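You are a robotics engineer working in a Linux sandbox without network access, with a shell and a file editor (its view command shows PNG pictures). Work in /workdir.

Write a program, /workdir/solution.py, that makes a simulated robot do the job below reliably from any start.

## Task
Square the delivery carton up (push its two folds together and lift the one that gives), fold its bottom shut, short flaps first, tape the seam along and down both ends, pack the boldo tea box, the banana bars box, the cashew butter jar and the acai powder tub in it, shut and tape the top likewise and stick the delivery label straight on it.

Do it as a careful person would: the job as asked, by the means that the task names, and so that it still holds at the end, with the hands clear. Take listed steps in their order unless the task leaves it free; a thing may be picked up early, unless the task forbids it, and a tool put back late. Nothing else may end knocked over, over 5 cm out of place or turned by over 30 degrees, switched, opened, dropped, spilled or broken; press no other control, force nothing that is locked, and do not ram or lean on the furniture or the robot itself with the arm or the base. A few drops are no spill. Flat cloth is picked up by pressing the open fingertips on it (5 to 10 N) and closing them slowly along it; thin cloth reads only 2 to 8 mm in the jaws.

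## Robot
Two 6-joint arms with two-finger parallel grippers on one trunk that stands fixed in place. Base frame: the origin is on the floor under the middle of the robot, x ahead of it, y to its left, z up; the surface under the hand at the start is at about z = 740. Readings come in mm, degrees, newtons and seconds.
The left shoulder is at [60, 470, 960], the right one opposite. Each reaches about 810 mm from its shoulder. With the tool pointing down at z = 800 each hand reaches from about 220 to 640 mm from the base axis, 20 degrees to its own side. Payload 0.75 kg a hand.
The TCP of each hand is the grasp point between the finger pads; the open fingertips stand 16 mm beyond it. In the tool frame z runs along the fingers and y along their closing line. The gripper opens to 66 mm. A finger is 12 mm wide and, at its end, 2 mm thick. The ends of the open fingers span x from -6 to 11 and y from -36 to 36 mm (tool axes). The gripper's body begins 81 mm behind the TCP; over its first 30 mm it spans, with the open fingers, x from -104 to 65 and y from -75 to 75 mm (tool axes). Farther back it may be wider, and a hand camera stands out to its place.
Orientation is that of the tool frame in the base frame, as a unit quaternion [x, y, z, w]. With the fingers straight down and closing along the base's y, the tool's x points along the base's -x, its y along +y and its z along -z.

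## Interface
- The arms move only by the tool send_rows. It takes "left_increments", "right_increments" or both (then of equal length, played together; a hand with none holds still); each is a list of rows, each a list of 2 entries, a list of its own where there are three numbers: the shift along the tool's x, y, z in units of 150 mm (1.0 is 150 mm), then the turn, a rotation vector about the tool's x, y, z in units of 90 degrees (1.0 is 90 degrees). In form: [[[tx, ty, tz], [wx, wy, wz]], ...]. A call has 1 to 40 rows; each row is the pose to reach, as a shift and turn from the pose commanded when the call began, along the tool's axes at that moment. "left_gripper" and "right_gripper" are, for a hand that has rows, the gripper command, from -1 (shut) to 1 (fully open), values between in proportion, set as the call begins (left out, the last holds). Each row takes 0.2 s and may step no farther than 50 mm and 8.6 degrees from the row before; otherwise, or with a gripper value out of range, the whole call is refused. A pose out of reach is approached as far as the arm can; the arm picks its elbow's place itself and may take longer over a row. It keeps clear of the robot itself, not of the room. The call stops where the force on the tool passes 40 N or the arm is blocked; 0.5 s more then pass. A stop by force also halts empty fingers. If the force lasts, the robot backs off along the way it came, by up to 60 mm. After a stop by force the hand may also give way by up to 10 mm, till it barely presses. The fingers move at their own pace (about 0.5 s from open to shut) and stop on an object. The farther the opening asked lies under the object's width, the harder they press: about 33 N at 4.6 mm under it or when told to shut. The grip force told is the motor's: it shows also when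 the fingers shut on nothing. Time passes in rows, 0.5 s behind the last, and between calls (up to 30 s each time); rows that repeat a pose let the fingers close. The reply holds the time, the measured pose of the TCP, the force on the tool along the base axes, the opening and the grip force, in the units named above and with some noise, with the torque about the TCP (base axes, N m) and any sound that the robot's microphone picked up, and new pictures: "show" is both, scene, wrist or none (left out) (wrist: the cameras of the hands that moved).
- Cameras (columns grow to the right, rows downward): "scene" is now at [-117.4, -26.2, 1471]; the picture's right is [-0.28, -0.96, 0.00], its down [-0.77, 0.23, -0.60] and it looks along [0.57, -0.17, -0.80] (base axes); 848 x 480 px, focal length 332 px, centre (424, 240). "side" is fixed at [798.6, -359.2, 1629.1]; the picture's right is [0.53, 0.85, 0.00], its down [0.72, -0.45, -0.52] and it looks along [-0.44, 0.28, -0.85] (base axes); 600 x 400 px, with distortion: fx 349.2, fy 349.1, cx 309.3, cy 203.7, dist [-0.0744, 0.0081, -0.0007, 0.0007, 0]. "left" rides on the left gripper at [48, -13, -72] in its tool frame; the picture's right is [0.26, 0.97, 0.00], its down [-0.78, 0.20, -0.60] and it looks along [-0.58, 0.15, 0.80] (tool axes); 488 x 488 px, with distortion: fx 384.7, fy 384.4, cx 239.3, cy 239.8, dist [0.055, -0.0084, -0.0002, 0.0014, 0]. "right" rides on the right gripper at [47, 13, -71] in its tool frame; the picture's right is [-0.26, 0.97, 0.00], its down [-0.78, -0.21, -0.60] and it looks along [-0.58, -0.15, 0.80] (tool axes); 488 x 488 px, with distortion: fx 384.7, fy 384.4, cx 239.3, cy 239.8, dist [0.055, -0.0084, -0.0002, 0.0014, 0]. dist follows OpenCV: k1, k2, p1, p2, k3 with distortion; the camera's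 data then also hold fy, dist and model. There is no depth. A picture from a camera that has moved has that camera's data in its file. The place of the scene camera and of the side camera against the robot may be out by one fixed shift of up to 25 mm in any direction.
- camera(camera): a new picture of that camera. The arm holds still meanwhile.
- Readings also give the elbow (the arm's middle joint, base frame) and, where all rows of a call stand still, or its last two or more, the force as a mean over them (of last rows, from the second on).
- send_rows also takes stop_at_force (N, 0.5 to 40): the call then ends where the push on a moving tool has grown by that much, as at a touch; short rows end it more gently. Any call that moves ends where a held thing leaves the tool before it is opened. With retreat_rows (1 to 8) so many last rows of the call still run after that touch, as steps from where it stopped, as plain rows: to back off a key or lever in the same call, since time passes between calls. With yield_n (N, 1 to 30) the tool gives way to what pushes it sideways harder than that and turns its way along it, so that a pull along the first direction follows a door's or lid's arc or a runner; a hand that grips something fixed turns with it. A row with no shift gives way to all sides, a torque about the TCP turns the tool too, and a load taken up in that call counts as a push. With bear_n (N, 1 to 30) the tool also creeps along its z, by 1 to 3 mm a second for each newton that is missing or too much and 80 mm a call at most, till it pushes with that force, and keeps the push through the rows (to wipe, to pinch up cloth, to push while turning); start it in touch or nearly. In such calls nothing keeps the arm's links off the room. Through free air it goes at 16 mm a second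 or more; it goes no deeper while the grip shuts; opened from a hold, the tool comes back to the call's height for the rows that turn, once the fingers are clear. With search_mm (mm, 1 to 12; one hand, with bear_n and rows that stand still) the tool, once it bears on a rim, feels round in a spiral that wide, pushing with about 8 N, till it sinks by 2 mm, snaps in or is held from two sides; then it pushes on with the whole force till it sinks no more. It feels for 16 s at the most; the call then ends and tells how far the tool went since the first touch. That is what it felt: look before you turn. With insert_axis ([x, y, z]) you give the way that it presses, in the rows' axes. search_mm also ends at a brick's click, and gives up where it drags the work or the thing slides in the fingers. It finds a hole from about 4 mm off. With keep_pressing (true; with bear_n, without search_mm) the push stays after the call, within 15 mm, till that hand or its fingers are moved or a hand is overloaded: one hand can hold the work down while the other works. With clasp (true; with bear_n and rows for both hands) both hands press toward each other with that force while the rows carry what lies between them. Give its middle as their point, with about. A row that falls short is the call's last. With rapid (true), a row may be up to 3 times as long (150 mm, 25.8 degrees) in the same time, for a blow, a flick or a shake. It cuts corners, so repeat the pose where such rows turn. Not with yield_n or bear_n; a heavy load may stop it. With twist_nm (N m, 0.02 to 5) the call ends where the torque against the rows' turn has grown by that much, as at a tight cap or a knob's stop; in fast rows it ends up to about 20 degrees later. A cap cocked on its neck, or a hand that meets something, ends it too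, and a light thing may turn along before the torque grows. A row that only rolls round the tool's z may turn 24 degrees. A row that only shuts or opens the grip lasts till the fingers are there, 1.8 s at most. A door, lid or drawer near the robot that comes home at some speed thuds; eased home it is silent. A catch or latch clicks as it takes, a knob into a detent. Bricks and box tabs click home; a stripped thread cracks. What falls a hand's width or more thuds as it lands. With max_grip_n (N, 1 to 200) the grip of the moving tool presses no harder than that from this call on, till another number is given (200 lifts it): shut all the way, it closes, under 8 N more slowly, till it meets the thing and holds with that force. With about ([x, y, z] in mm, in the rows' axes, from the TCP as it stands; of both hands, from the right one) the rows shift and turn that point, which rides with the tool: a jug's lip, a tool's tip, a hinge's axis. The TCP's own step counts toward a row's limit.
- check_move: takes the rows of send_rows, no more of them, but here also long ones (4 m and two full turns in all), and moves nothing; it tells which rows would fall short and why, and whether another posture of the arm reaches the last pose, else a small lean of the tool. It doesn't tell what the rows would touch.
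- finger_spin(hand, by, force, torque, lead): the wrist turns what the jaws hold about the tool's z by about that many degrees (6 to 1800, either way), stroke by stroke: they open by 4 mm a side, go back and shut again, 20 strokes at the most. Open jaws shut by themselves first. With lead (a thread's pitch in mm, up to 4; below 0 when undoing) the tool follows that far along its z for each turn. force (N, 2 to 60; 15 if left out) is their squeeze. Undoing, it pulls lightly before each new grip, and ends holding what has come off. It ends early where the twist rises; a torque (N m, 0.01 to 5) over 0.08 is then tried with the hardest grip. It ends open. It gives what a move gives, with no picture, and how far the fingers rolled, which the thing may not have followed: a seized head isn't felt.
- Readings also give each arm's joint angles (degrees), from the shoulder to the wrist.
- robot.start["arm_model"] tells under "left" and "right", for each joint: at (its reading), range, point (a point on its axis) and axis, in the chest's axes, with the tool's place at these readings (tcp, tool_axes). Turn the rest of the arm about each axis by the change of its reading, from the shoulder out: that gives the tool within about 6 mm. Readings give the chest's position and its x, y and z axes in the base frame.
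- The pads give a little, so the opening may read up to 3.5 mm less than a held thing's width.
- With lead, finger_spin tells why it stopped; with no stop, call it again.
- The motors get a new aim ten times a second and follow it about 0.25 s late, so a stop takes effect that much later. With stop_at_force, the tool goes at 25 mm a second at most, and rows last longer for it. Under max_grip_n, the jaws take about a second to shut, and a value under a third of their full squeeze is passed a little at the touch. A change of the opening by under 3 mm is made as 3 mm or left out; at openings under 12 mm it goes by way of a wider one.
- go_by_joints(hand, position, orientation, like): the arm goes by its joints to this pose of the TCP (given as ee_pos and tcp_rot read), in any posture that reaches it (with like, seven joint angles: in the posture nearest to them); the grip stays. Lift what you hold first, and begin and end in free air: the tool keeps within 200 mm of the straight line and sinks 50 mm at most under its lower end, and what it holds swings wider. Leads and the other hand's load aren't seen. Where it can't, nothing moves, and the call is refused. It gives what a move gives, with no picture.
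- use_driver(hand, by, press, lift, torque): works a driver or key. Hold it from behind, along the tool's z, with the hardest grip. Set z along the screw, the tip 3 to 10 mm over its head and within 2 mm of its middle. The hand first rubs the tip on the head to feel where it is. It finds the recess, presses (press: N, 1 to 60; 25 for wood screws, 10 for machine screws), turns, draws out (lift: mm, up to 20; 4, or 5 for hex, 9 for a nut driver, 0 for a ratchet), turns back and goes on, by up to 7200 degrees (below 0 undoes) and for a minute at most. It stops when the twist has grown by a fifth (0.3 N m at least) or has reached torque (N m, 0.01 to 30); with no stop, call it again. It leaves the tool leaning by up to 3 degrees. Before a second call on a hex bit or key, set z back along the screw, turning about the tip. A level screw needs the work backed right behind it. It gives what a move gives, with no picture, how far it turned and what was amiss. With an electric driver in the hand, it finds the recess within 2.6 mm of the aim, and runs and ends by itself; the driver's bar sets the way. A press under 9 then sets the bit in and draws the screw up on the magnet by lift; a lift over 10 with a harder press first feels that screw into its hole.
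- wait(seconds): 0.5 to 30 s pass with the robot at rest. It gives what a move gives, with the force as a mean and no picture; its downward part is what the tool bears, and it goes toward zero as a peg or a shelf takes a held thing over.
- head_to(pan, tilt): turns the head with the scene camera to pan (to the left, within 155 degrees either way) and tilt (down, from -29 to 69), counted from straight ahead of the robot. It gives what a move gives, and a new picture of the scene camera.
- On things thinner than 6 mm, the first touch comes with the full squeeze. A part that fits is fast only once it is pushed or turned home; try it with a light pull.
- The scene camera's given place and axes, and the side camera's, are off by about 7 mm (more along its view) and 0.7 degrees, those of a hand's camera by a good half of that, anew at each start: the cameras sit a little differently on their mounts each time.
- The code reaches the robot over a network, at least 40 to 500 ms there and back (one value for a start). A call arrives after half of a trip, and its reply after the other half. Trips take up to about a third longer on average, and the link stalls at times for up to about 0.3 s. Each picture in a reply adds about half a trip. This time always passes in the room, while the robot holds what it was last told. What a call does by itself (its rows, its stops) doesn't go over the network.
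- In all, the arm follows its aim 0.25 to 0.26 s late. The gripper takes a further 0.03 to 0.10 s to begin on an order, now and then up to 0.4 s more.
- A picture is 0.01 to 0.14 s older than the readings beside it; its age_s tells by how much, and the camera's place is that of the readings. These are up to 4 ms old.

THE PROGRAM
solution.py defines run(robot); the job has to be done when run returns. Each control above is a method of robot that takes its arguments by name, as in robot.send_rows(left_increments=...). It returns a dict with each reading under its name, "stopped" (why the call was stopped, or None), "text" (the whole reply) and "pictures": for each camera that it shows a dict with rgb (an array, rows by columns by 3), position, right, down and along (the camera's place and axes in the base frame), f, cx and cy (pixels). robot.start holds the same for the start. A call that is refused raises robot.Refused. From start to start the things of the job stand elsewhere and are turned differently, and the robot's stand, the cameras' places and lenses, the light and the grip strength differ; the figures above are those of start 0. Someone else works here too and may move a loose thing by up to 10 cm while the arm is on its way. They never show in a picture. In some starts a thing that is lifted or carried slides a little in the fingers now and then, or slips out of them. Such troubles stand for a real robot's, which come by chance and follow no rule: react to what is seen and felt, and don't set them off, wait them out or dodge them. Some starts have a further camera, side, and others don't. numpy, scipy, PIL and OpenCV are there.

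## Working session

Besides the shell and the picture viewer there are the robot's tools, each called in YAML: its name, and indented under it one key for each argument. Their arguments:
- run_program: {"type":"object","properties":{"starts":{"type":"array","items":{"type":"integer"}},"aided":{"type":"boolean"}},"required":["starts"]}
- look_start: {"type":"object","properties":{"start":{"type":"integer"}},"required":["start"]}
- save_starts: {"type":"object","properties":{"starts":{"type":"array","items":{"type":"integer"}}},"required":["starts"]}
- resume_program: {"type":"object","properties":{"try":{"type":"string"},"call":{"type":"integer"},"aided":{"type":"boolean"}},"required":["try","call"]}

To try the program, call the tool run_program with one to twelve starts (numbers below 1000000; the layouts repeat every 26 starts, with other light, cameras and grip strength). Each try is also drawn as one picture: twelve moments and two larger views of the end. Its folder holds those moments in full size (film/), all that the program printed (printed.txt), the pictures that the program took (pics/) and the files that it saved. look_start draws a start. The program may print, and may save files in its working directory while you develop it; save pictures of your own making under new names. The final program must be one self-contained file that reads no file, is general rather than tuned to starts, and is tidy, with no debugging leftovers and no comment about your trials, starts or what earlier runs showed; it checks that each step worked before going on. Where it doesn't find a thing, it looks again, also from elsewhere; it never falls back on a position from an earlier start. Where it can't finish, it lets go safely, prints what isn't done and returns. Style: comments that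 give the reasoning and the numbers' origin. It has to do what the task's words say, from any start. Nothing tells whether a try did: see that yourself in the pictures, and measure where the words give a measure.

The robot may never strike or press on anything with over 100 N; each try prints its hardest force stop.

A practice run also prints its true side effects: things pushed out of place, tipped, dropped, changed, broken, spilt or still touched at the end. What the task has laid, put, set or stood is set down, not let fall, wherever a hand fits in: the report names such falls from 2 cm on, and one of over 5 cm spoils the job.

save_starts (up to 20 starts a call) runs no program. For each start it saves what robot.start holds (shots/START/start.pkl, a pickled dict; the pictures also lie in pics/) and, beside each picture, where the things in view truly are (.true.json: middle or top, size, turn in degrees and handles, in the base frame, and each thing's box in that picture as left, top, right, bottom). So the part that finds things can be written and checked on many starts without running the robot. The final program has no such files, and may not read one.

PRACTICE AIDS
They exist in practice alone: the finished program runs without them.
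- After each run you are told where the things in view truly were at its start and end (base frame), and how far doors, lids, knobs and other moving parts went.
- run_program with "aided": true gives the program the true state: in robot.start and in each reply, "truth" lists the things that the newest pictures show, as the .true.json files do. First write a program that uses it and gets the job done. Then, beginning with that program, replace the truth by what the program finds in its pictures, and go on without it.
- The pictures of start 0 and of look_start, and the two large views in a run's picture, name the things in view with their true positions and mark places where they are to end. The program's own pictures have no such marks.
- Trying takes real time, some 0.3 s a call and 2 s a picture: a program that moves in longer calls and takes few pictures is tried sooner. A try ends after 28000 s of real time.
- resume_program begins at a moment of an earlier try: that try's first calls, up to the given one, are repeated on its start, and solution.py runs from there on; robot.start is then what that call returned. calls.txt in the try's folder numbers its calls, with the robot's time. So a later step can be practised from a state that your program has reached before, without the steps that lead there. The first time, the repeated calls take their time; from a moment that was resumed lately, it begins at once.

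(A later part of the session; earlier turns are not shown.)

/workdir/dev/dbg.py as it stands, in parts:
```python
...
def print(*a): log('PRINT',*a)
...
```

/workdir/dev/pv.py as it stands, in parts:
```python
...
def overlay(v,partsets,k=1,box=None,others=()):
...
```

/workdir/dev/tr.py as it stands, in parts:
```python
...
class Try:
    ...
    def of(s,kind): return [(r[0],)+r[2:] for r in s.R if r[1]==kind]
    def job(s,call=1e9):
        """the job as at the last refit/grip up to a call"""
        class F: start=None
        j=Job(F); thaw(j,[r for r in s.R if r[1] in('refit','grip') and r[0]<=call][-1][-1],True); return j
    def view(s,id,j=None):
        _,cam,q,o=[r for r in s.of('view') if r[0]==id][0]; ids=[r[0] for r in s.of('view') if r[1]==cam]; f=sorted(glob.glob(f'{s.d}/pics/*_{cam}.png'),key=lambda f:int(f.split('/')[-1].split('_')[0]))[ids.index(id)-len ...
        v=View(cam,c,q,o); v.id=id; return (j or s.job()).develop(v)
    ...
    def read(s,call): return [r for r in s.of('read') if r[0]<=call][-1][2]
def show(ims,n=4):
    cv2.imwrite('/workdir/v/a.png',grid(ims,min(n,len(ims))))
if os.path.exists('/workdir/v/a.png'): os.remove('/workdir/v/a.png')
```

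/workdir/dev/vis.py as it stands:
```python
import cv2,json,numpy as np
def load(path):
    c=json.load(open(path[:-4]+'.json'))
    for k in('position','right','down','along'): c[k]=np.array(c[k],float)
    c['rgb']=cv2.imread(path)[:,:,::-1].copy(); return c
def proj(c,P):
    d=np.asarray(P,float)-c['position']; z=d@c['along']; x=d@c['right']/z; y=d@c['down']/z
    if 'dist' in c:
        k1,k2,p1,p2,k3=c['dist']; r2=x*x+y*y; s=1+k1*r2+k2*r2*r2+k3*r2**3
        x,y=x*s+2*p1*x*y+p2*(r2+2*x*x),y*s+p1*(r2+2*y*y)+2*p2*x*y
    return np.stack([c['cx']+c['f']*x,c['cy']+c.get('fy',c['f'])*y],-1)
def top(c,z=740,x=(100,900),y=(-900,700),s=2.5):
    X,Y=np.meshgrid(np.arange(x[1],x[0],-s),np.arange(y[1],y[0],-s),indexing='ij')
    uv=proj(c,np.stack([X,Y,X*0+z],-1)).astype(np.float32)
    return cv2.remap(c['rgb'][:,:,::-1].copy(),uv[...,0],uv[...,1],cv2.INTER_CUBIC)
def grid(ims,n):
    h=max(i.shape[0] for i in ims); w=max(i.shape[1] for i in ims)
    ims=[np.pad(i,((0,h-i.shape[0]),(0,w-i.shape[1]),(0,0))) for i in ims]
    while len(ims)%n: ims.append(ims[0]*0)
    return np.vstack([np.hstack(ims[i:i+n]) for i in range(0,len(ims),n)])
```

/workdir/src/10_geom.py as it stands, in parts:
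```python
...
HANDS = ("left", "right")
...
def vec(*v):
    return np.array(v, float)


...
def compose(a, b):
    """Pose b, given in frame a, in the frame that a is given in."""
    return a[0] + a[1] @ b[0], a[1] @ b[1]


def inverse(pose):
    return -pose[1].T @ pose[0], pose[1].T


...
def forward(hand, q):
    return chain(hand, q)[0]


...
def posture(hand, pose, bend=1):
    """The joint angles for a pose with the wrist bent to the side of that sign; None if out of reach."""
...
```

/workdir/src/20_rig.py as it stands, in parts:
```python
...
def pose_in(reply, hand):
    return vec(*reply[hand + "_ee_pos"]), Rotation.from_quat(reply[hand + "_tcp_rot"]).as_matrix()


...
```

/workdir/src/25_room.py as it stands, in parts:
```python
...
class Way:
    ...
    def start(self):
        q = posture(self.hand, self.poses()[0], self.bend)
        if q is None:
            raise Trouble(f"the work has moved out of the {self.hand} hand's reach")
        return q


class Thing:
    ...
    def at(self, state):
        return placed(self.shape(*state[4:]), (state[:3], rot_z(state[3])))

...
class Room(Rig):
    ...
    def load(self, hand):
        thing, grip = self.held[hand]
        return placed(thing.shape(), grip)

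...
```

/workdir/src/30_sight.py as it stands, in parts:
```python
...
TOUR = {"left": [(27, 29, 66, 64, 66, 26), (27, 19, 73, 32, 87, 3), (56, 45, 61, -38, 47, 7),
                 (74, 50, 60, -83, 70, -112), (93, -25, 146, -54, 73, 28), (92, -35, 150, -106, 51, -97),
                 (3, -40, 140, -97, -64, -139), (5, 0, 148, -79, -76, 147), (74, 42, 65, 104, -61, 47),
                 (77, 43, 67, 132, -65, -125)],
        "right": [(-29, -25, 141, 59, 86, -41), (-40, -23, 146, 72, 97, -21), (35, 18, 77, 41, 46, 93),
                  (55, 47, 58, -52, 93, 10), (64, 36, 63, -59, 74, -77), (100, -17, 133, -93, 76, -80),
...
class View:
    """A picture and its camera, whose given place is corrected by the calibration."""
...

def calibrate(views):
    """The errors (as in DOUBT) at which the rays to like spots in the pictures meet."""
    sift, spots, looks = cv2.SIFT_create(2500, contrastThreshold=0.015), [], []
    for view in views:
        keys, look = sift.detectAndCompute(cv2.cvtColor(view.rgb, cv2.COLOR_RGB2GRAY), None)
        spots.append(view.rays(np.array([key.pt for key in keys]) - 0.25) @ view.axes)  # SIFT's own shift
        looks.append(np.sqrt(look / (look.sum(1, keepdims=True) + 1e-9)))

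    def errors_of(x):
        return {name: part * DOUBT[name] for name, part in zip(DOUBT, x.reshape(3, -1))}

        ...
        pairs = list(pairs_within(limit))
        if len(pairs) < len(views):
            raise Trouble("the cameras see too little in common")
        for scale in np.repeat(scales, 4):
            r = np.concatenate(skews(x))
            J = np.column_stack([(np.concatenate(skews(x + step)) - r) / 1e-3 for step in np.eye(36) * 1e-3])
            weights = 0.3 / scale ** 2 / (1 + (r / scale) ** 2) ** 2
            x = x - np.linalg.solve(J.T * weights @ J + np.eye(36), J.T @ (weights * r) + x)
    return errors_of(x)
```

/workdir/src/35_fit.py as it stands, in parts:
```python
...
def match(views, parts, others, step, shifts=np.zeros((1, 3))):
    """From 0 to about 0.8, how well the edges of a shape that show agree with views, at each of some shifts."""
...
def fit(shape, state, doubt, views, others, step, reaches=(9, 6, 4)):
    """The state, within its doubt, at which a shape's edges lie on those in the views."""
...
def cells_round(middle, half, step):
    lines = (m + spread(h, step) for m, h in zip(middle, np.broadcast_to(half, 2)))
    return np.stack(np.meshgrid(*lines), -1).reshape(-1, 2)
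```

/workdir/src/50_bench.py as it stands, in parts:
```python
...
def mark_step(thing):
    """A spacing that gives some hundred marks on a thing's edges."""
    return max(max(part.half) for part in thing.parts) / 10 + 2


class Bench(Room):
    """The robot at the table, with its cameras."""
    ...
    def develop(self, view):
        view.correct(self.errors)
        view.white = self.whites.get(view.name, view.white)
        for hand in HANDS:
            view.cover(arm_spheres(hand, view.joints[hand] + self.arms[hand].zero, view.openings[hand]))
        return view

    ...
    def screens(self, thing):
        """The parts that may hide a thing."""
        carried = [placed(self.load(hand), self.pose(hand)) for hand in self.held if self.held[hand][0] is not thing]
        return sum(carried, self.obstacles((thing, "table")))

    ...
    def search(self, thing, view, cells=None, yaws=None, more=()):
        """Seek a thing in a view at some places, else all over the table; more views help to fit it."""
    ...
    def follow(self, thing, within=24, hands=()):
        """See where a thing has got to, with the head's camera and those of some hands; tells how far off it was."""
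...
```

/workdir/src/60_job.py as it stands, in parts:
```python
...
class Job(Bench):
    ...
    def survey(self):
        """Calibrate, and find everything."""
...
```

```bash
cd /workdir && cat dev/pv.py | head -30; grep -n "def gun_shape" -A16 src/40_things.py; grep -n "GUN_GRASP\b" src/4*.py | head -3; grep -n "GUN_HALF" src/4*.py | head; cat src/35_fit.py | sed -n 1,138p; sed -n 168,182p runs/092_start78/log.txt
```

```text
import glob,pickle,time,sys,json,os
for f in sorted(glob.glob('/workdir/src/*.py')): exec(compile(open(f).read(),f,'exec'))
np.set_printoptions(precision=1,suppress=True,linewidth=170)
from vis import grid
def tour(d):
    E=pickle.load(open(d+'/err.pkl','rb')); V=[]; T={}
    for n,c,q,t in pickle.load(open(d+'/tour.pkl','rb')):
        c['rgb']=cv2.imdecode(c['rgb'],1); V.append(View(n,c,q).correct(E)); T.update({k['name']:k for k in t})
    return V,T
def crop(v,P,size=300,marks=(),pad=12):
    uv=v.project(np.array(P)); c=(uv.min(0)+uv.max(0))/2; k=size/(np.ptp(uv,axis=0).max()+pad*2); M=np.array([[k,0,size/2-k*c[0]],[0,k,size/2-k*c[1]]])
    a=cv2.warpAffine(np.ascontiguousarray(v.rgb[:,:,::-1]),M,(size,size),flags=cv2.INTER_CUBIC)
    for p in uv: cv2.circle(a,tuple(np.int32((M@[*p,1])*16)),14,(255,0,255),-1,cv2.LINE_AA,4)
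    return a
def overlay(v,partsets,k=1,box=None,others=()):
    a=cv2.resize(np.ascontiguousarray(v.rgb[:,:,::-1]),None,fx=k,fy=k,interpolation=cv2.INTER_CUBIC); allp=[]
    for parts,c in zip(partsets,[(255,0,255),(0,200,0),(255,128,0),(0,0,255)]*9):
        P=seen_marks(v,parts,list(others),max(3,max(max(p.half) for p in parts)/25))[2]
        if len(P): allp.append(v.project(P))
        for p in v.project(P): cv2.circle(a,tuple(np.int32(((p+.5)*k-.5)*16)),10,c,-1,cv2.LINE_AA,4)
    if box:
        P=np.vstack(allp) if allp else np.array([[0,0],v.rgb.shape[1::-1]]); c=(P.min(0)+P.max(0))/2*k; s=box/(np.ptp(P,axis=0).max()*k*1.25+20)
        a=cv2.warpAffine(a,np.array([[s,0,box/2-s*c[0]],[0,s,box/2-s*c[1]]]),(box,box),flags=cv2.INTER_AREA)
    return a
49:def gun_shape(over=0):
50-    """Over: 180 where it lies wrong side up, its side plate hiding all but a piece of the roll's rim."""
51-    handle = block((-44, 0, 0), (130, HANDLE, 28), "green")
52-    if over:
53-        return [handle, drum(rot_x(over) @ ROLL, ROLL_R, TAPE_WIDTH), block((68, -9, 27), (135, 62, 3)),
54-                block((80, -72, 24), (6, 6, 0.2), "yellow")]
55-    return [handle, drum(ROLL, ROLL_R, TAPE_WIDTH, "orange"), drum(ROLL + Z * TAPE_WIDTH / 2, 37.5, 1, "green"),
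56-            drum(ROLLER, 12, 52), block(BLADE - 3 * X, (6, 6, 56))]
57-
58-
59-LABEL = vec(114, 76, 0.2)
60-LABEL_AT = vec(-25, 0, 75)  # its near end overhangs the feeder
61-
62-
63-def label_shape():
64-    return [block((0, 0, 0), LABEL, "white")]
65-
src/45_ways.py:220:GUN_GRASP = np.zeros(3), np.diag([1.0, -1, -1])  # this way round the wrist's roll is in mid-range while taping
src/45_ways.py:236:            return compose((by * home + up * Z, rot_z(yaw)), compose((nose - R @ nose, R), GUN_GRASP))
src/40_things.py:46:ROLL_R, ROLLER_R, HANDLE, GUN_HALF, GUN_KG, TAPE_WIDTH = 53.5, 13.0, 21.8, 29.0, 0.35, 48.0
src/45_ways.py:232:        nose = ROLLER + ROLLER_R * toward - GUN_HALF * Z
src/45_ways.py:258:    nose = ROLLER + ROLLER_R * X - GUN_HALF * Z
# ------------------------------------------------- finding shapes in pictures
def edge_marks(parts, eye, step):
    """Marks on the edges that face an eye: each one's part, and its place and direction in that part's axes."""
    marks = []
    for index, part in enumerate(parts):
        e, half = (eye - part.middle) @ part.axes, part.half
        if part.round:
            a = np.linspace(0, 360, max(12, int(6.3 * half[0] / step)), endpoint=False)
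            out = np.c_[cos(a), sin(a), 0 * a]
            for end in (-1, 1):
                keep = out[(out @ e > half[0]) | (end * e[2] > half[2])]
                marks.append((index, keep * half[0] + end * half[2] * Z, keep @ rot_z(90)))
                side = rot_z(atan2(e[1], e[0]) + end * acos(half[0] / norm(e[:2]))) @ X * half[0]
                marks.append((index, side + np.outer(spread(half[2], step), Z), Z))
            continue
        for a, sb, sc in itertools.product(range(3), (-1, 1), (-1, 1)):
            b, c = (a + 1) % 3, (a + 2) % 3
            faces = int(sb * e[b] > half[b]) + int(sc * e[c] > half[c])
            # On a board the inner edge lies too near the outline to be told from it.
            if half[a] > 3 and (faces == 1 or faces == 2 and min(half[b], half[c]) > 3):
                along = spread(half[a], step)
                at = np.empty((len(along), 3))
                at[:, a], at[:, b], at[:, c] = along, sb * half[b], sc * half[c]
                marks.append((index, at, np.eye(3)[a]))
    return (np.concatenate([np.full(len(at), index) for index, at, _ in marks]), np.vstack([m[1] for m in marks]),
            np.vstack([np.broadcast_to(way, at.shape) for _, at, way in marks]))


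def spread(half, step):
    count = max(1, int(2 * half / step))
    return (2 * np.arange(count) + 1 - count) * half / count


def trace(parts, index, at):
    middle, axes, _ = stacked(parts)
    return middle[index] + np.einsum("nij,nj->ni", axes[index], at)


def normals(view, points, ahead):
    way = view.project(ahead) - view.project(points)
    return way[..., ::-1] * (1, -1) / (np.linalg.norm(way, axis=-1, keepdims=True) + 1e-9)


def seen_marks(view, parts, others, step):
    index, at, way = edge_marks(parts, view.eye, step)
    points = trace(parts, index, at)
    seen = view.shows(points, parts + others)
    return index[seen], at[seen], points[seen], normals(view, points, trace(parts, index, at + way))[seen]


def match(views, parts, others, step, shifts=np.zeros((1, 3))):
    """From 0 to about 0.8, how well the edges of a shape that show agree with views, at each of some shifts."""
    score, count = np.zeros(len(shifts)), 6
    for view in views:
        _, _, points, n = seen_marks(view, parts, others, step)
        wanted = np.c_[n[:, 0] ** 2 - n[:, 1] ** 2, 2 * n[:, 0] * n[:, 1]]
        score += (look_up(view.grain, view.project(points + shifts[:, None])) * wanted).sum((1, 2))
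        count += len(points)
    return score / count


def paint(view, parts, shifts=np.zeros((1, 3))):
    """How much of a shape has its colours in a view, at each of some shifts; what an arm hides counts half."""
    scores = []
    for part in parts:
        if part.colour:
            spots = np.array([(0.75 * cos(a), 0.75 * sin(a), 1) for a in range(20, 360, 45)])
            points = part.middle + (spots * part.half * (1 if part.round else (1.15, 1.15, 1))) @ part.axes.T
            points = points + shifts[:, None]
            scores.append(np.where(view.shows(points), view.likeness(points, part.colour), 0.3).mean(1))
    return np.mean(scores, 0) if scores else np.full(len(shifts), 0.3)


def snap(view, pixels, n, reach):
    """How far along each normal the best edge within reach (pixels) lies, and how plain it is."""
    t = np.linspace(-1.3, 1.3, 41)
    at = np.float32(pixels[:, None] + (n * reach[:, None])[:, None] * t[:, None])
    slope = np.linalg.norm(np.gradient(cv2.remap(view.contrast, at, None, cv2.INTER_CUBIC), axis=1), axis=2)
    slope = slope / (reach * (t[1] - t[0]))[:, None]
    peaks = np.pad((slope[:, 1:-1] >= slope[:, :-2]) & (slope[:, 1:-1] > slope[:, 2:]), ((0, 0), (1, 1)))
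    plain = peaks * slope / (slope + 6)
    best = (plain * np.exp(-1.2 * t * t)).argmax(1)
    return t[best] * reach, plain[np.arange(len(best)), best]


def fit(shape, state, doubt, views, others, step, reaches=(9, 6, 4)):
    """The state, within its doubt, at which a shape's edges lie on those in the views."""
    steps = np.diag(doubt)[np.flatnonzero(doubt)]
    x = np.zeros(len(steps))
    for reach in reaches:
        parts = shape(state + x @ steps)
        nudged = [shape(state + x @ steps + 0.01 * one) for one in steps]
        rows = []
        for view in views:
            index, at, points, n = seen_marks(view, parts, others, step)
            if len(points):
                pixels, mm = view.project(points), (points - view.eye) @ view.axes[:, 2] / view.focal[0]
                off, plain = snap(view, pixels, n, reach / mm)
                slopes = [((view.project(trace(moved, index, at)) - pixels) * n).sum(1) * mm * 100 for moved in nudged]
                rows.append(np.column_stack([off * mm, plain, *slopes]))
        if not rows:
            break
        rows = np.vstack(rows)
        off, plain, J, dx = rows[:, 0], rows[:, 1], rows[:, 2:], np.zeros(len(x))
        for scale in (reach, reach / 2, reach / 3, reach / 3):
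            weights = plain / (1 + ((off - J @ dx) / scale) ** 2) ** 2 / 6
            dx = np.linalg.solve(J.T * weights @ J + np.eye(len(x)), J.T @ (weights * off) - x)
        x = x + dx
    return state + x @ steps


def sweep(shape, state, view, others, step, cells, yaws):
    """The few likeliest of the states with these places (x, y) and yaws, best first."""
    tried = []
    for yaw in yaws:
        parts = shape(np.r_[0, 0, state[2], yaw, state[4:]])
        colour = paint(view, parts, cells @ np.eye(2, 3))
        left = np.argsort(-colour)[:300 if np.ptp(colour) else None]
        for _ in range(6):  # what shows of the edges is much the same within 150 mm
            if len(left) and colour[left[0]] > 0.5 * colour.max():
                home = cells[left[0]]
                near = np.abs(cells[left] - home).max(1) < 150 + 50 * (len(left) > 300)
                group, left = left[near], left[~near]
                there = placed(parts, (np.r_[home, 0], np.eye(3)))
                score = 0.5 * colour[group] + match([view], there, others, step, (cells[group] - home) @ np.eye(2, 3))
                tried.append((score.max(), np.r_[cells[group[score.argmax()]], state[2], yaw, state[4:]]))
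    best = []
    for _, state in sorted(tried, key=lambda one: -one[0]):
        if len(best) < 4 and all(np.abs(state - other).max() > 20 for other in best):
            best.append(state)
    return best


def cells_round(middle, half, step):
    lines = (m + spread(h, step) for m, h in zip(middle, np.broadcast_to(half, 2)))
    return np.stack(np.meshgrid(*lines), -1).reshape(-1, 2)


    see carton [247] 0.56 [424,-134,916,-24,90,89,90,90,0] d[-1,0,0,0,0,-1,0,0,0]
    see tape gun [248] 0.72 [430,-612,766,14,0] d[0,0,0,0,0]
    see tape gun [248] 0.72 [430,-612,766,14,0] d[0,0,0,0,0]
    chose R ['down', 'up'] [9] gap 39 [-21,20,108,0,53,145]
    chose R ['down', 'up'] [9] gap 39 [-21,20,108,0,53,145]
    see tape gun [252, 253] 0.53 [431,-613,766,14,0] d[0,-1,0,1,0]
  #254 t421 over R m[-2,0,0] F[-3,2,-4] o45 
  #258 t424 down R m[0,0,0] F[1,-2,5] o45 C[460,-69,866] y155 t90 W88 B:90,90,90,90 
  #261 t431 up R m[1,1,0] F[0,0,-10] o22 C[460,-69,866] y155 t90 W88 B:90,90,90,90 
    chose R ['behind', 'stick'] [0] gap 60 [9,22,84,-80,-58,75]
    grip [-0.2  0.1  3.6] [-0.   1.8  0.1]
  #267 t446 behind R m[0,-1,-5] F[1,1,1] o22 C[460,-69,866] y155 t90 W88 B:90,90,90,90 
  ! 270 send_rows ['heard: rip, rip'] None
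  #271 t450 stick R m[-4,1,3] F[9,2,-12] o25 C[459,-69,866] y155 t90 W88 B:90,90,90,90 
  ! 272 send_rows ['heard: rip'] None
```

```bash
cd /workdir/dev && cat > cl.py <<'E'
"""rebuilding what a clean try saw"""
from pv import *
def I(v): return str(np.round(v).astype(int).tolist()).replace(' ','')
PARK=vec(0,-25,95,0,60,0)
class Clean(Job):
    def __init__(s,name,n):
        s.d='/workdir/runs/%s_start%d/pics/'%(name,n)
        class F: start=pickle.load(open('/workdir/shots/%d/start.pkl'%n,'rb'))
        Job.__init__(s,F); s.files=sorted((os.path.basename(f)[:-4] for f in glob.glob(s.d+'*.png') if '000_' not in f),key=lambda f:int(f.split('_')[0])); s.k=1
        for h,a in s.arms.items(): a.q=PARK.copy()
    def pic(s,f):
        c=json.load(open(s.d+f+'.json')); c['rgb']=cv2.imread(s.d+f+'.png')[:,:,::-1].copy(); return c
    def q_of(s,f,bend):
        h=f.split('_')[1]; cam=lambda c:View(h,c,None).given
        return posture(h,compose(cam(s.pic(f)),compose(inverse(cam(s.robot.start['pictures'][h])),pose_in(s.robot.start,h))),bend)
    def raw(s,f,bend=1,o=45,**q):
        h=f.split('_')[1]; Q={k:PARK for k in HANDS}; Q.update(q)
        if h in HANDS and h not in q: Q[h]=s.q_of(f,bend)
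        return View(h,s.pic(f),Q,{k:o for k in HANDS})
    def v(s,*a,**k): return s.develop(s.raw(*a,**k))
    def shoot(s,cam):
        f=s.files[s.k]; s.k+=1; assert f.endswith(cam),(f,cam)
        return s.raw(f,getattr(s,'bend',1),66)
    def travel(s,*w): s.bend=w[0].start[4]
    def park(s,*a): pass
    def take_charge(s,h): pass
    def call(s,*a,**k): pass
def show(ims,n=4): cv2.imwrite('/workdir/v/a.png',grid(ims,min(n,len(ims))))
E
echo ok
```

```text
ok
```

save_starts:
  starts: [78,84]

```text
shots/78: start.pkl, pics/000_scene.true.json, pics/000_right.true.json, pics/000_left.true.json, pics/000_side.true.json
shots/84: start.pkl, pics/000_scene.true.json, pics/000_right.true.json, pics/000_left.true.json, pics/000_side.true.json
```

```bash
cd /workdir/dev && cat > x.py <<'E'
from cl import *
j=Clean('091',78)
old=Bench.refit
def refit(self,thing,views,*a,**k):
    r=old(self,thing,views,*a,**k)
    if thing in (self.gun,self.carton): print(thing.name,len(views),round(r,2),thing.state)
    return r
Bench.refit=refit
j.survey(); print(j.errors,j.top)
ims=[]
for a,b,c in ((242,246,247),(268,272,273),(292,295,296)):
    v=j.v('%d_scene'%a); j.search(j.gun,v)
    q=j.q_of('%d_right'%c,1); V=[j.v('%d_scene'%b,right=q),j.v('%d_right'%c)]
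    print('tcp',forward('right',q+j.arms['right'].zero)[0])
    j.look=lambda *a:V; print(j.follow(j.gun,110,['right']))
    ims+=[overlay(V[1],[j.gun.parts])]
show(ims)
E
python3 x.py
```

```text
carton 1 0.85 [ 379.9 -177.1  740.   -93.4    2. ]
tape gun 1 0.96 [ 420.5 -600.8  769.    13.9    0. ]
carton 1 0.89 [ 379.1 -176.9  740.   -93.2    2. ]
tape gun 1 1.01 [ 420.8 -600.2  769.    13.7    0. ]
carton 1 0.9 [ 378.6 -177.1  740.   -93.     2. ]
tape gun 1 1.02 [ 420.5 -599.5  769.    13.4    0. ]
carton 21 0.72 [ 379.3 -177.6  739.1  -93.1    2. ]
carton 21 0.72 [ 379.8 -177.9  738.5  -93.     2. ]
tape gun 21 0.7 [ 422.8 -602.   765.5   13.5    0. ]
{'left': array([ 0.1,  0. ,  0.8, -1.9,  0.4, -2. ,  2.9,  1.4, -1.5, -0.2,  0.2,  0.2]), 'scene': array([ 0. ,  0. ,  0. ,  0. ,  0. ,  0. ,  3.4,  6. , 16. , -0.2, -0.5,  0.4]), 'right': array([ 0.1,  0.6, -0.4,  1.4, -0. ,  0.5,  1.2, -2.8, -1.6,  0.6,  0.4,  0.3])} 738.4770760593101
tape gun 1 1.02 [ 423.4 -602.5  765.5   13.6    0. ]
tcp [ 423.9 -601.   840.4]
tape gun 2 0.85 [ 422.9 -600.1  765.5   12.6    0. ]
3.5240768266655853
tape gun 1 0.95 [ 435.9 -608.8  765.5   10.6    0. ]
tcp [ 437.9 -608.3  840.6]
tape gun 2 0.82 [ 435.3 -605.7  765.5    9.4    0. ]
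4.394030543803302
tape gun 1 1.02 [ 436.4 -607.1  765.5   10.1    0. ]
tcp [ 436.8 -608.1  840.8]
tape gun 2 0.82 [ 436.1 -605.6  765.5    9.4    0. ]
2.2017423533454425
```

```bash
cd /workdir/dev && cat > x.py <<'E'
from cl import *
import tr
def tourviews(run,n):
    j=Clean(run,n); V=[]
    for h in HANDS:
        for q in TOUR[h]: j.bend=q[4]; V.append(j.shoot(h))
    return [j.shoot('scene')]+V
src=open('../src/30_sight.py').read().split('def calibrate')[1]
src='def calibrate'+src.replace("    return errors_of(x)\n","            print(scale,len(pairs),len(r),(abs(r)<.1).sum(),errors_of(x)['right'],errors_of(x)['scene'][6:])\n    return errors_of(x)\n")
exec(src)
for r in('091','092'):
    V=tourviews(r,78); t=time.time(); E=calibrate(V); print(E,time.time()-t)
show([cv2.resize(v.rgb[:,:,::-1],(280,280)) for v in V[1:]],5)
E
python3 x.py | awk 'NR%2==0 || /array/'
```

```text
3.0 208 12873 3544 [-0.1  0.4 -0.4  1.4  0.  -0.3  0.4 -1.7 -1.3  0.6  0.1  0. ] [-3.7  6.1  3.9 -0.2 -0.1  0. ]
3.0 208 12873 4616 [-0.1  0.4 -0.4  1.4  0.  -0.3  0.4 -1.8 -1.3  0.6  0.1  0. ] [-3.7  6.4  4.  -0.1 -0.1  0. ]
1.5 208 12873 4850 [-0.   0.4 -0.5  1.4  0.  -0.1  0.6 -2.5 -1.8  0.6  0.1  0. ] [-4.2  6.9  6.5 -0.1 -0.1  0.1]
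1.5 208 12873 4886 [-0.   0.4 -0.5  1.4  0.  -0.1  0.6 -2.5 -1.8  0.6  0.1  0. ] [-4.3  7.1  6.5 -0.1 -0.1  0.1]
0.7 208 12873 5050 [ 0.1  0.5 -0.4  1.4  0.   0.1  0.6 -3.2 -2.1  0.5  0.2  0.1] [-2.9  6.1 11.  -0.2 -0.1  0.1]
0.7 208 12873 5120 [ 0.1  0.5 -0.4  1.4  0.   0.1  0.7 -3.3 -2.1  0.5  0.2  0.1] [-2.9  6.  11.1 -0.2 -0.1  0.1]
0.3 208 12873 5215 [ 0.1  0.5 -0.4  1.4 -0.   0.3  0.9 -3.4 -1.9  0.5  0.3  0.2] [-0.9  4.1 14.6 -0.3 -0.3  0.2]
0.3 208 12873 5292 [ 0.1  0.5 -0.4  1.4 -0.   0.3  1.  -3.5 -1.8  0.5  0.3  0.2] [-0.9  3.7 15.1 -0.3 -0.3  0.2]
0.15 208 12873 5330 [ 0.1  0.5 -0.4  1.4 -0.   0.4  1.1 -3.3 -1.5  0.5  0.3  0.2] [ 0.9  3.5 15.6 -0.3 -0.4  0.3]
0.15 208 12873 5370 [ 0.1  0.5 -0.4  1.4  0.   0.5  1.2 -3.2 -1.3  0.6  0.3  0.3] [ 1.4  3.8 15.8 -0.3 -0.4  0.4]
0.15 208 14762 6547 [ 0.1  0.6 -0.4  1.4 -0.   0.5  1.1 -3.3 -1.5  0.5  0.3  0.3] [ 2.   4.2 15.7 -0.3 -0.5  0.4]
0.15 208 14762 6555 [ 0.1  0.6 -0.4  1.4 -0.   0.5  1.1 -3.3 -1.6  0.5  0.4  0.3] [ 2.5  4.7 15.7 -0.3 -0.5  0.4]
0.06 208 14762 6547 [ 0.1  0.6 -0.4  1.4 -0.   0.5  1.1 -3.1 -1.6  0.6  0.4  0.3] [ 3.3  5.7 15.8 -0.2 -0.5  0.4]
0.06 208 14762 6542 [ 0.1  0.6 -0.4  1.4 -0.   0.5  1.2 -2.8 -1.6  0.6  0.4  0.3] [ 3.4  6.  16.  -0.2 -0.5  0.4]
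{'left': array([ 0.1,  0. ,  0.8, -1.9,  0.4, -2. ,  2.9,  1.4, -1.5, -0.2,  0.2,  0.2]), 'scene': array([ 0. ,  0. ,  0. ,  0. ,  0. ,  0. ,  3.4,  6. , 16. , -0.2, -0.5,  0.4]), 'right': array([ 0.1,  0.6, -0.4,  1.4, -0. ,  0.5,  1.2, -2.8, -1.6,  0.6,  0.4,  0.3])} 20.1352756023407
3.0 208 12875 549 [-0.3  0.2 -0.3  1.3  0.2 -0.5  0.7 -1.7 -2.2  0.4 -0.1 -0.1] [-3.   2.   2.3 -0.2 -0.  -0. ]
3.0 208 12875 5002 [-0.2  0.3 -0.3  1.5  0.1 -0.5  0.6 -2.1 -2.4  0.4 -0.1 -0.1] [-3.1  3.3  2.9 -0.2 -0.  -0.1]
1.5 208 12875 4964 [-0.2  0.3 -0.3  1.5  0.1 -0.5  0.8 -2.9 -3.3  0.4 -0.1 -0.1] [-2.6  3.4  4.2 -0.2 -0.  -0.1]
1.5 208 12875 5143 [-0.2  0.3 -0.3  1.5  0.1 -0.5  0.9 -3.1 -3.4  0.4 -0.1 -0.1] [-2.7  3.7  4.5 -0.2 -0.  -0.1]
0.7 208 12875 5145 [-0.1  0.3 -0.3  1.5  0.1 -0.4  1.  -3.7 -3.9  0.3 -0.1 -0.1] [-1.9  4.   7.5 -0.2 -0.  -0.1]
0.7 208 12875 5274 [-0.1  0.3 -0.3  1.5  0.1 -0.4  1.1 -3.9 -4.1  0.3 -0.1 -0.1] [-1.8  4.1  7.8 -0.2 -0.  -0.1]
0.3 208 12875 5284 [-0.1  0.3 -0.3  1.5  0.1 -0.3  1.2 -4.1 -4.2  0.3 -0.1 -0.1] [-0.9  3.8  9.8 -0.2 -0.1 -0.1]
0.3 208 12875 5444 [-0.1  0.3 -0.3  1.5  0.1 -0.2  1.3 -4.2 -4.3  0.3 -0.  -0.1] [-0.4  3.9 10.3 -0.2 -0.1 -0.1]
0.15 208 12875 5472 [-0.1  0.3 -0.3  1.5  0.1 -0.2  1.2 -4.1 -4.4  0.3 -0.  -0.1] [ 0.5  4.3 10.8 -0.2 -0.1 -0.1]
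0.15 208 12875 5604 [-0.1  0.3 -0.3  1.4  0.1 -0.2  1.  -4.  -4.5  0.3  0.  -0. ] [ 1.1  4.8 11.1 -0.1 -0.2 -0.1]
0.15 208 14574 6806 [-0.1  0.3 -0.3  1.4  0.1 -0.2  0.9 -4.1 -4.5  0.3  0.  -0. ] [ 1.2  5.  10.9 -0.1 -0.2 -0.1]
0.15 208 14574 6841 [-0.1  0.3 -0.3  1.4  0.1 -0.2  0.7 -4.2 -4.5  0.3  0.1  0. ] [ 1.2  5.  10.9 -0.1 -0.2 -0. ]
0.06 208 14574 6862 [-0.1  0.3 -0.3  1.4  0.1 -0.2  0.6 -4.2 -4.5  0.3  0.1  0. ] [ 1.7  5.2 11.3 -0.1 -0.2 -0. ]
0.06 208 14574 6867 [-0.1  0.3 -0.3  1.4  0.1 -0.2  0.5 -4.2 -4.5  0.3  0.1  0. ] [ 2.3  5.5 11.7 -0.1 -0.3  0. ]
{'left': array([ 0.2,  0. ,  0.6, -1.9,  0.4, -1.7,  3. ,  0.9, -3.8, -0.2,  0.1,  0.1]), 'scene': array([ 0. ,  0. ,  0. ,  0. ,  0. ,  0. ,  2.6,  5.5, 11.8, -0.1, -0.3,  0. ]), 'right': array([-0.1,  0.3, -0.3,  1.4,  0.1, -0.2,  0.4, -4.2, -4.5,  0.3,  0.1,  0. ])} 19.420680284500122
```

View /workdir/v/a.png

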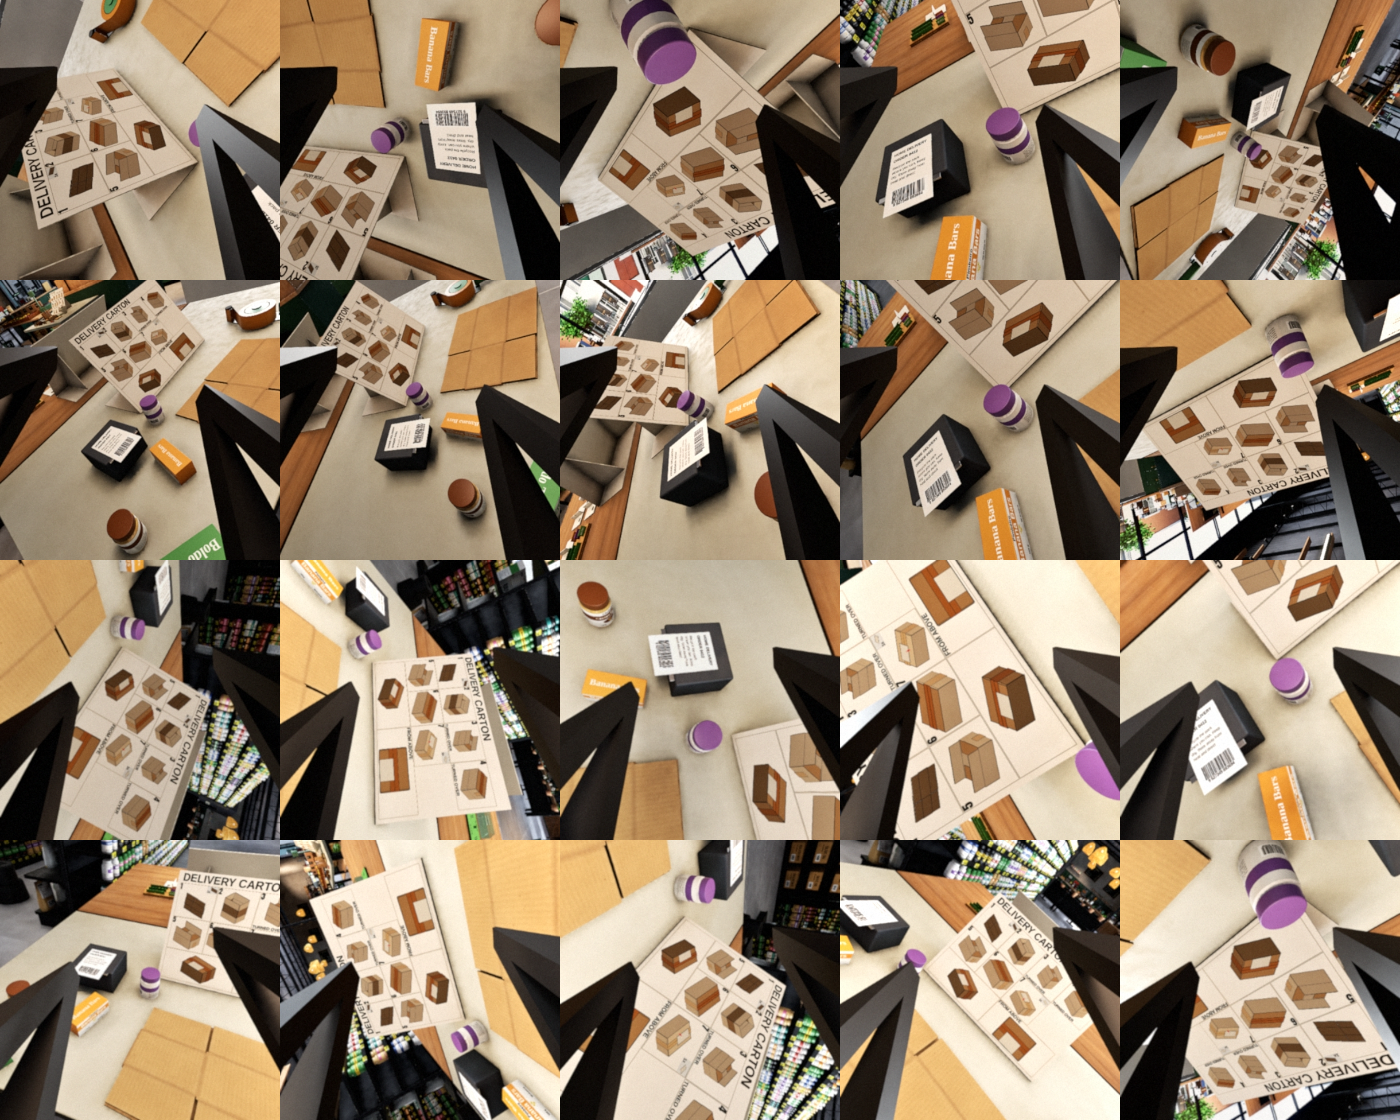

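```bash
cd /workdir/dev && cat > x.py <<'E'
from cl import *
ims=[]
for r,(a,c) in (('091',(246,247)),('092',(268,269))):
    j=Clean(r,78); j.survey(); q=j.q_of('%d_right'%c,1); V=[j.v('%d_scene'%a,right=q),j.v('%d_right'%c)]
    print(q,j.gun.state,json.load(open(j.d+'%d_scene.json'%a)))
    j.look=lambda *a:V; j.follow(j.gun,110,['right']); ims+=[overlay(V[1],[j.gun.parts]),overlay(V[0],[j.gun.parts],4,488)]
show(ims,2)
E
python3 x.py
```

```text
[-19.8  17.8 110.3  -1.7  51.9 146.1] [ 422.8 -602.   765.5   13.5    0. ] {'position': [-108.0, -17.5, 1480.1], 'right': [-0.1739, -0.9848, 0.0], 'down': [-0.7321, 0.1293, -0.6688], 'along': [0.6586, -0.1164, -0.7434], 'f': 331.4, 'cx': 424.0, 'cy': 240.0, 'age_s': 0.117}
[-21.   19.1 108.2  -1.4  52.3 145.3] [ 429.7 -611.8  766.2   13.9    0. ] {'position': [-107.9, -17.3, 1480.0], 'right': [-0.1727, -0.985, 0.0], 'down': [-0.7324, 0.1284, -0.6687], 'along': [0.6586, -0.1155, -0.7436], 'f': 331.4, 'cx': 424.0, 'cy': 240.0, 'age_s': 0.132}
```

View /workdir/v/a.png

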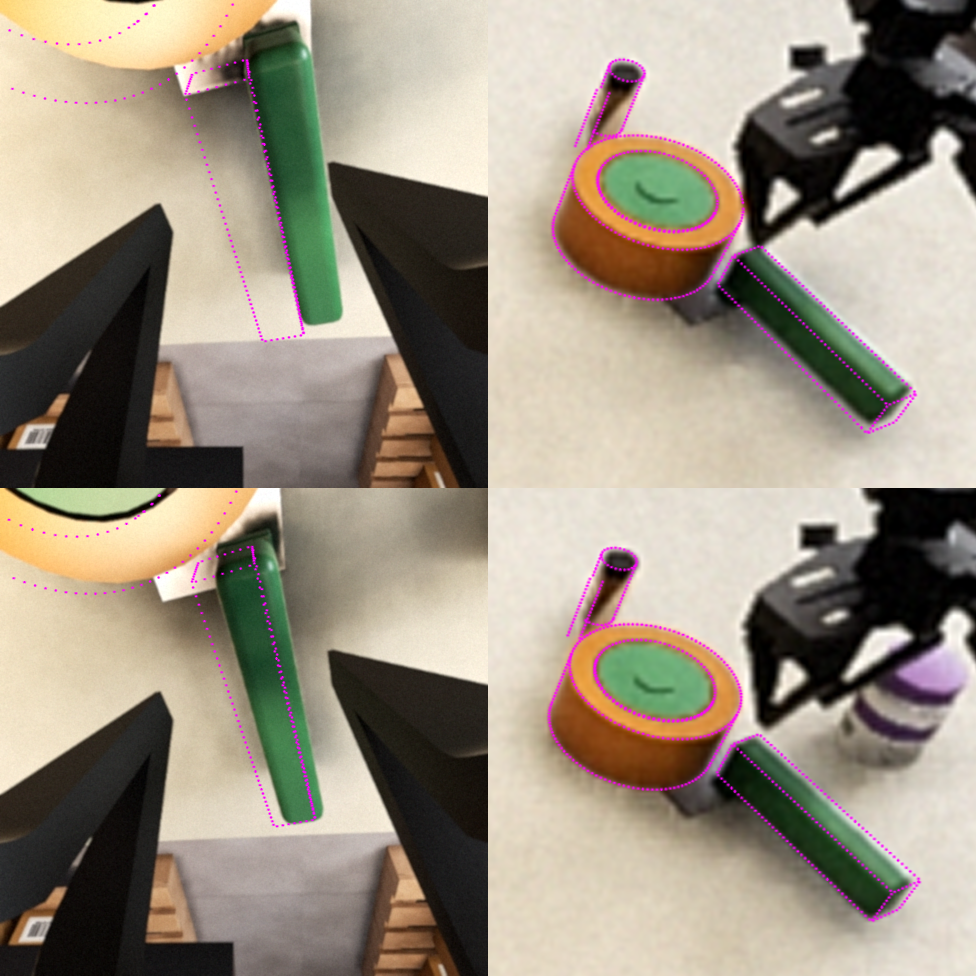

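```bash
cd /workdir
cd dev && cat > dis.py <<'E'
from tr import *
import multiprocessing as mp
def one(d):
    t=Try(d); out=d.split('/')[-1]+' '
    if not t.cal: return out
    out+=str(t.cal[0]['scene'][6:])
    seen=set()
    for c,name,ids,b in t.of('refit'):
        if len(ids)==2 and name not in('carton','label'):
            j=t.job(c); th=next(x for x in [j.gun,*j.berths] if x.name==name); key=(name if th is j.gun else 'g',th.state[1]>60)
            if key in seen: continue
            seen.add(key); V=[t.view(i,j) for i in ids]
            j.refit(th,V[:1]); s=th.state.copy(); o=j.screens(th); st=mark_step(th)
            cells=cells_round((0,0),26,2)@np.eye(2,3); m=match(V[1:],th.parts,o,st,cells); s2=s.copy(); s2[:3]+=cells[m.argmax()]
            s2=fit(th.at,s2,np.r_[6,6,0,0,th.loose],V[1:],o,st,(4,3))
            out+=' | %s %s d%s %.2f'%(name[:4],I(s[:2]),I((s2-s)[:2]),match(V[1:],th.at(s2),o,st)[0])
    return out
cv2.setNumThreads(1)
D=sum([sorted(glob.glob('/workdir/runs/%s_start*'%r)) for r in sys.argv[1:]],[])
def safe(d):
    try: return one(d)
    except Exception as e: return d+repr(e)
with mp.Pool(2) as p:
    for o in p.imap(safe,D): print(o,flush=True)
E
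time python3 dis.py 087 088 090 092
```

```text
Traceback (most recent call last):
  File "/workdir/dev/dis.py", line 1, in <module>
    from tr import *
  File "/workdir/dev/tr.py", line 2, in <module>
    from pv import *
  File "/workdir/dev/pv.py", line 2, in <module>
    for f in sorted(glob.glob('/workdir/src/*.py')): exec(compile(open(f).read(),f,'exec'))
                                                     ~~~~^^^^^^^^^^^^^^^^^^^^^^^^^^^^^^^^^^
  File "/workdir/src/10_geom.py", line 16, in <module>
    from scipy.sparse.csgraph import dijkstra
  File "/workdir/dev/dis.py", line 18, in <module>
    cv2.setNumThreads(1)
    ^^^
NameError: name 'cv2' is not defined

real	0m0.121s
user	0m0.191s
sys	0m0.008s
```

```bash
cd /workdir/dev && mv dis.py agree.py; rm -rf __pycache__/dis.*; time OMP_NUM_THREADS=1 OPENBLAS_NUM_THREADS=1 python3 agree.py 087 088 090 092
```

```text
087_start26 [ 1.2 -1.9 -1.2 -0.5 -0.1 -0.5] | bana [411,54] d[-1,0] 0.52 | tape [432,-617] d[-1,1] 0.49 | bold [256,189] d[-1,-1] 0.48
087_start27 [ 3.  17.5  5.3  0.7 -0.3  0.4] | acai [508,121] d[0,1] 0.37 | bana [504,-3] d[-3,0] 0.48 | tape [323,-600] d[-3,1] 0.47
087_start29 [ 3.  -3.9  0.4 -0.3  0.   0.7] | bold [352,42] d[1,3] 0.48 | tape [462,-583] d[1,0] 0.40 | cash [315,179] d[0,1] 0.35
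087_start30 [-0.1  4.2 22.  -0.4  0.1  0. ] | acai [415,157] d[0,0] 0.39 | bana [374,-22] d[1,-1] 0.56 | tape [353,-636] d[0,0] 0.50
087_start32 [-7.1 -1.  11.1  0.5 -0.3 -0.5] | bold [339,36] d[-4,-5] 0.37 | tape [343,-659] d[-6,5] 0.47 | bold [413,314] d[-1,-2] 0.43
087_start33 [ 3.3 -0.7 -9.5  0.5  0.4 -0.3] | cash [468,107] d[-2,1] 0.38 | bana [445,-4] d[15,-23] 0.17 | tape [456,-674] d[1,1] 0.41
087_start34 [-1.5 12.7 17.5  0.5 -0.   0.2] | cash [446,88] d[-1,-2] 0.35 | bold [330,49] d[-2,-4] 0.43 | tape [468,-520] d[-1,-1] 0.42
087_start36 [-0.9 12.   1.5 -0.4 -0.4 -0. ] | cash [373,-79] d[1,0] 0.38 | tape [522,-604] d[1,-4] 0.43 | bold [443,224] d[-3,-1] 0.50
087_start38 [ 9.   1.   3.8  0.1 -0.1  0.1] | bana [460,52] d[3,3] 0.06 | bana [461,146] d[-3,0] 0.56 | tape [425,-603] d[-2,3] 0.50
087_start39 [-0.8  7.9 15.7 -0.1 -0.4 -0.7] | cash [508,65] d[1,0] 0.40 | bold [367,-14] d[1,0] 0.44 | tape [339,-691] d[0,0] 0.51
087_start45 [ 5.5 13.2  2.5 -0.2 -0.2  0.3] | bold [391,69] d[-1,0] 0.44 | tape [526,-524] d[1,-1] 0.47
087_start46 [ 0.  12.2  1.4 -0.3 -0.3  0.4] | bold [371,185] d[-2,-1] 0.44 | tape [576,-511] d[0,-1] 0.47 | bold [411,-67] d[-3,-2] 0.46
088_start52 [ -3.8   8.2 -12.5   0.1   0.1  -0.3] | bana [413,55] d[-2,-1] 0.51 | tape [431,-618] d[0,2] 0.46 | bold [256,190] d[1,1] 0.35
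088_start55 [-6.5  4.3 11.7  0.2 -0.   0.8] | bold [352,42] d[1,3] 0.42 | tape [462,-581] d[1,-1] 0.44 | bold [428,346] d[3,-1] 0.43
088_start56 [-2.  -1.6 20.  -1.   0.1 -0.3] | bold [301,90] d[2,-3] 0.47 | cash [477,-20] d[-2,-1] 0.40 | tape [352,-633] d[2,-3] 0.51
088_start57 [ 3.3  6.6  9.2 -0.5  0.8  0.3] | bold [357,120] d[25,5] 0.25 | bana [480,0] d[-1,-1] 0.53 | tape [437,-628] d[1,1] 0.47
088_start59 [ 7.   4.2 11.7 -0.4 -0.3  0. ] | cash [466,110] d[-1,-2] 0.40 | bana [444,-2] d[0,3] 0.44 | tape [455,-677] d[1,4] 0.52
088_start61 [-1.1  3.4 -6.2  0.3  0.1  0.7] | cash [490,81] d[0,2] 0.35 | acai [362,35] d[-5,1] 0.33 | tape [496,-550] d[-1,-2] 0.47
088_start62 [11.8 10.1 -4.1 -0.3 -0.4  0.7] | bana [549,32] d[2,6] 0.36 | tape [522,-607] d[0,1] 0.46 | bold [444,223] d[-4,-2] 0.46
088_start63 [ 3.7 13.5 -2.8 -0.5  0.4  0.1] | bana [529,125] d[0,0] 0.50 | tape [581,-478] d[0,0] 0.48
088_start66 [-1.6  8.5 -1.9 -0.9 -0.2 -0.8] | bana [514,122] d[-1,-1] 0.56 | tape [597,-547] d[2,0] 0.48 | bold [392,-90] d[-1,-2] 0.48
088_start71 [-1.9 15.   9.3 -0.1 -0.5  0. ] | bold [389,69] d[0,0] 0.46 | tape [525,-523] d[2,0] 0.45
088_start72 [ 2.9  7.1 13.4 -1.  -0.6  0.1] | bold [368,184] d[1,0] 0.41 | tape [575,-512] d[1,1] 0.47 | bold [390,-68] d[-1,-1] 0.45
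088_start74 [-11.1   7.4   3.7  -1.1  -0.7   0. ] | cash [383,76] d[1,2] 0.41 | bold [379,-58] d[0,0] 0.49 | tape [277,-687] d[0,-2] 0.47
090_start28 [ 9.6 14.3 -0.  -0.5 -0.1 -0.4] | cash [297,312] d[1,0] 0.41 | tape [627,-447] d[0,0] 0.45 | bold [426,-89] d[0,-3] 0.36
090_start31 [ 1.9  6.1 17.8 -0.3  0.1  0.3] | cash [389,290] d[10,6] 0.26 | bana [479,1] d[-2,-1] 0.54 | tape [438,-629] d[0,0] 0.44
090_start37 [ 6.4  4.5 10.2 -0.5 -0.3  0.1] | acai [351,198] d[1,1] 0.42 | tape [581,-477] d[0,1] 0.47 | bold [406,-90] d[0,2] 0.45
090_start40 [-2.7  5.9 -0.1  0.1 -0.3 -0. ] | cash [450,368] d[2,2] 0.33 | tape [599,-548] d[1,1] 0.51 | bold [453,-70] d[0,-1] 0.50
090_start42 [ 0.6  9.1 -7.3 -0.2  0.2 -0.7] | acai [502,276] d[1,0] 0.43 | tape [415,-574] d[1,-1] 0.43 | bold [310,-109] d[1,1] 0.50
090_start43 [-10.6   2.6   0.2  -0.1  -1.1  -0.4] | cash [339,-8] d[-6,0] 0.35 | bold [368,93] d[-10,-3] 0.36 | tape [342,-577] d[-1,-4] 0.39
090_start44 [-5.5  7.   8.2  0.2  0.5  0.1] | cash [339,111] d[1,0] 0.29 | bold [313,7] d[-2,4] 0.36 | tape [330,-610] d[-2,-3] 0.45
090_start47 [-0.5 -2.7  2.8  0.3 -0.2 -0.1] | acai [529,-19] d[-1,0] 0.41 | bold [302,92] d[0,1] 0.46 | tape [450,-606] d[-3,1] 0.47
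090_start48 [ 0.5  0.2  7.8 -1.1  0.3 -0.1] | cash [383,75] d[0,1] 0.42 | bold [378,-57] d[-1,-3] 0.56 | tape [275,-690] d[1,1] 0.51
090_start49 [-5.2  9.7 -0.6  0.3  0.2  1.1] | acai [527,114] d[-2,-3] 0.38 | bana [442,-7] d[-1,4] 0.48 | tape [352,-674] d[2,-7] 0.46
090_start50 [-2.8  8.9 10.1  0.2  0.  -0.2] | cash [318,221] d[-1,0] 0.36 | bold [316,-20] d[0,-1] 0.53 | tape [605,-590] d[-3,1] 0.48
090_start51 [15.9 -4.2  9.3 -0.5  0.2  0. ] | cash [373,285] d[3,1] 0.39 | bold [336,49] d[2,0] 0.48 | tape [444,-567] d[0,-4] 0.37
092_start78 [ 2.9  5.5 12.  -0.1 -0.3  0. ] | bana [414,57] d[-10,0] 0.36 | tape [430,-612] d[3,-7] 0.47
092_start84 [-10.5  -4.2  15.3   0.3  -0.   -0.3] | bold [337,32] d[1,-1] 0.50 | tape [345,-660] d[-9,7] 0.48
real	0m8.932s
user	0m12.428s
sys	0m0.686s
```

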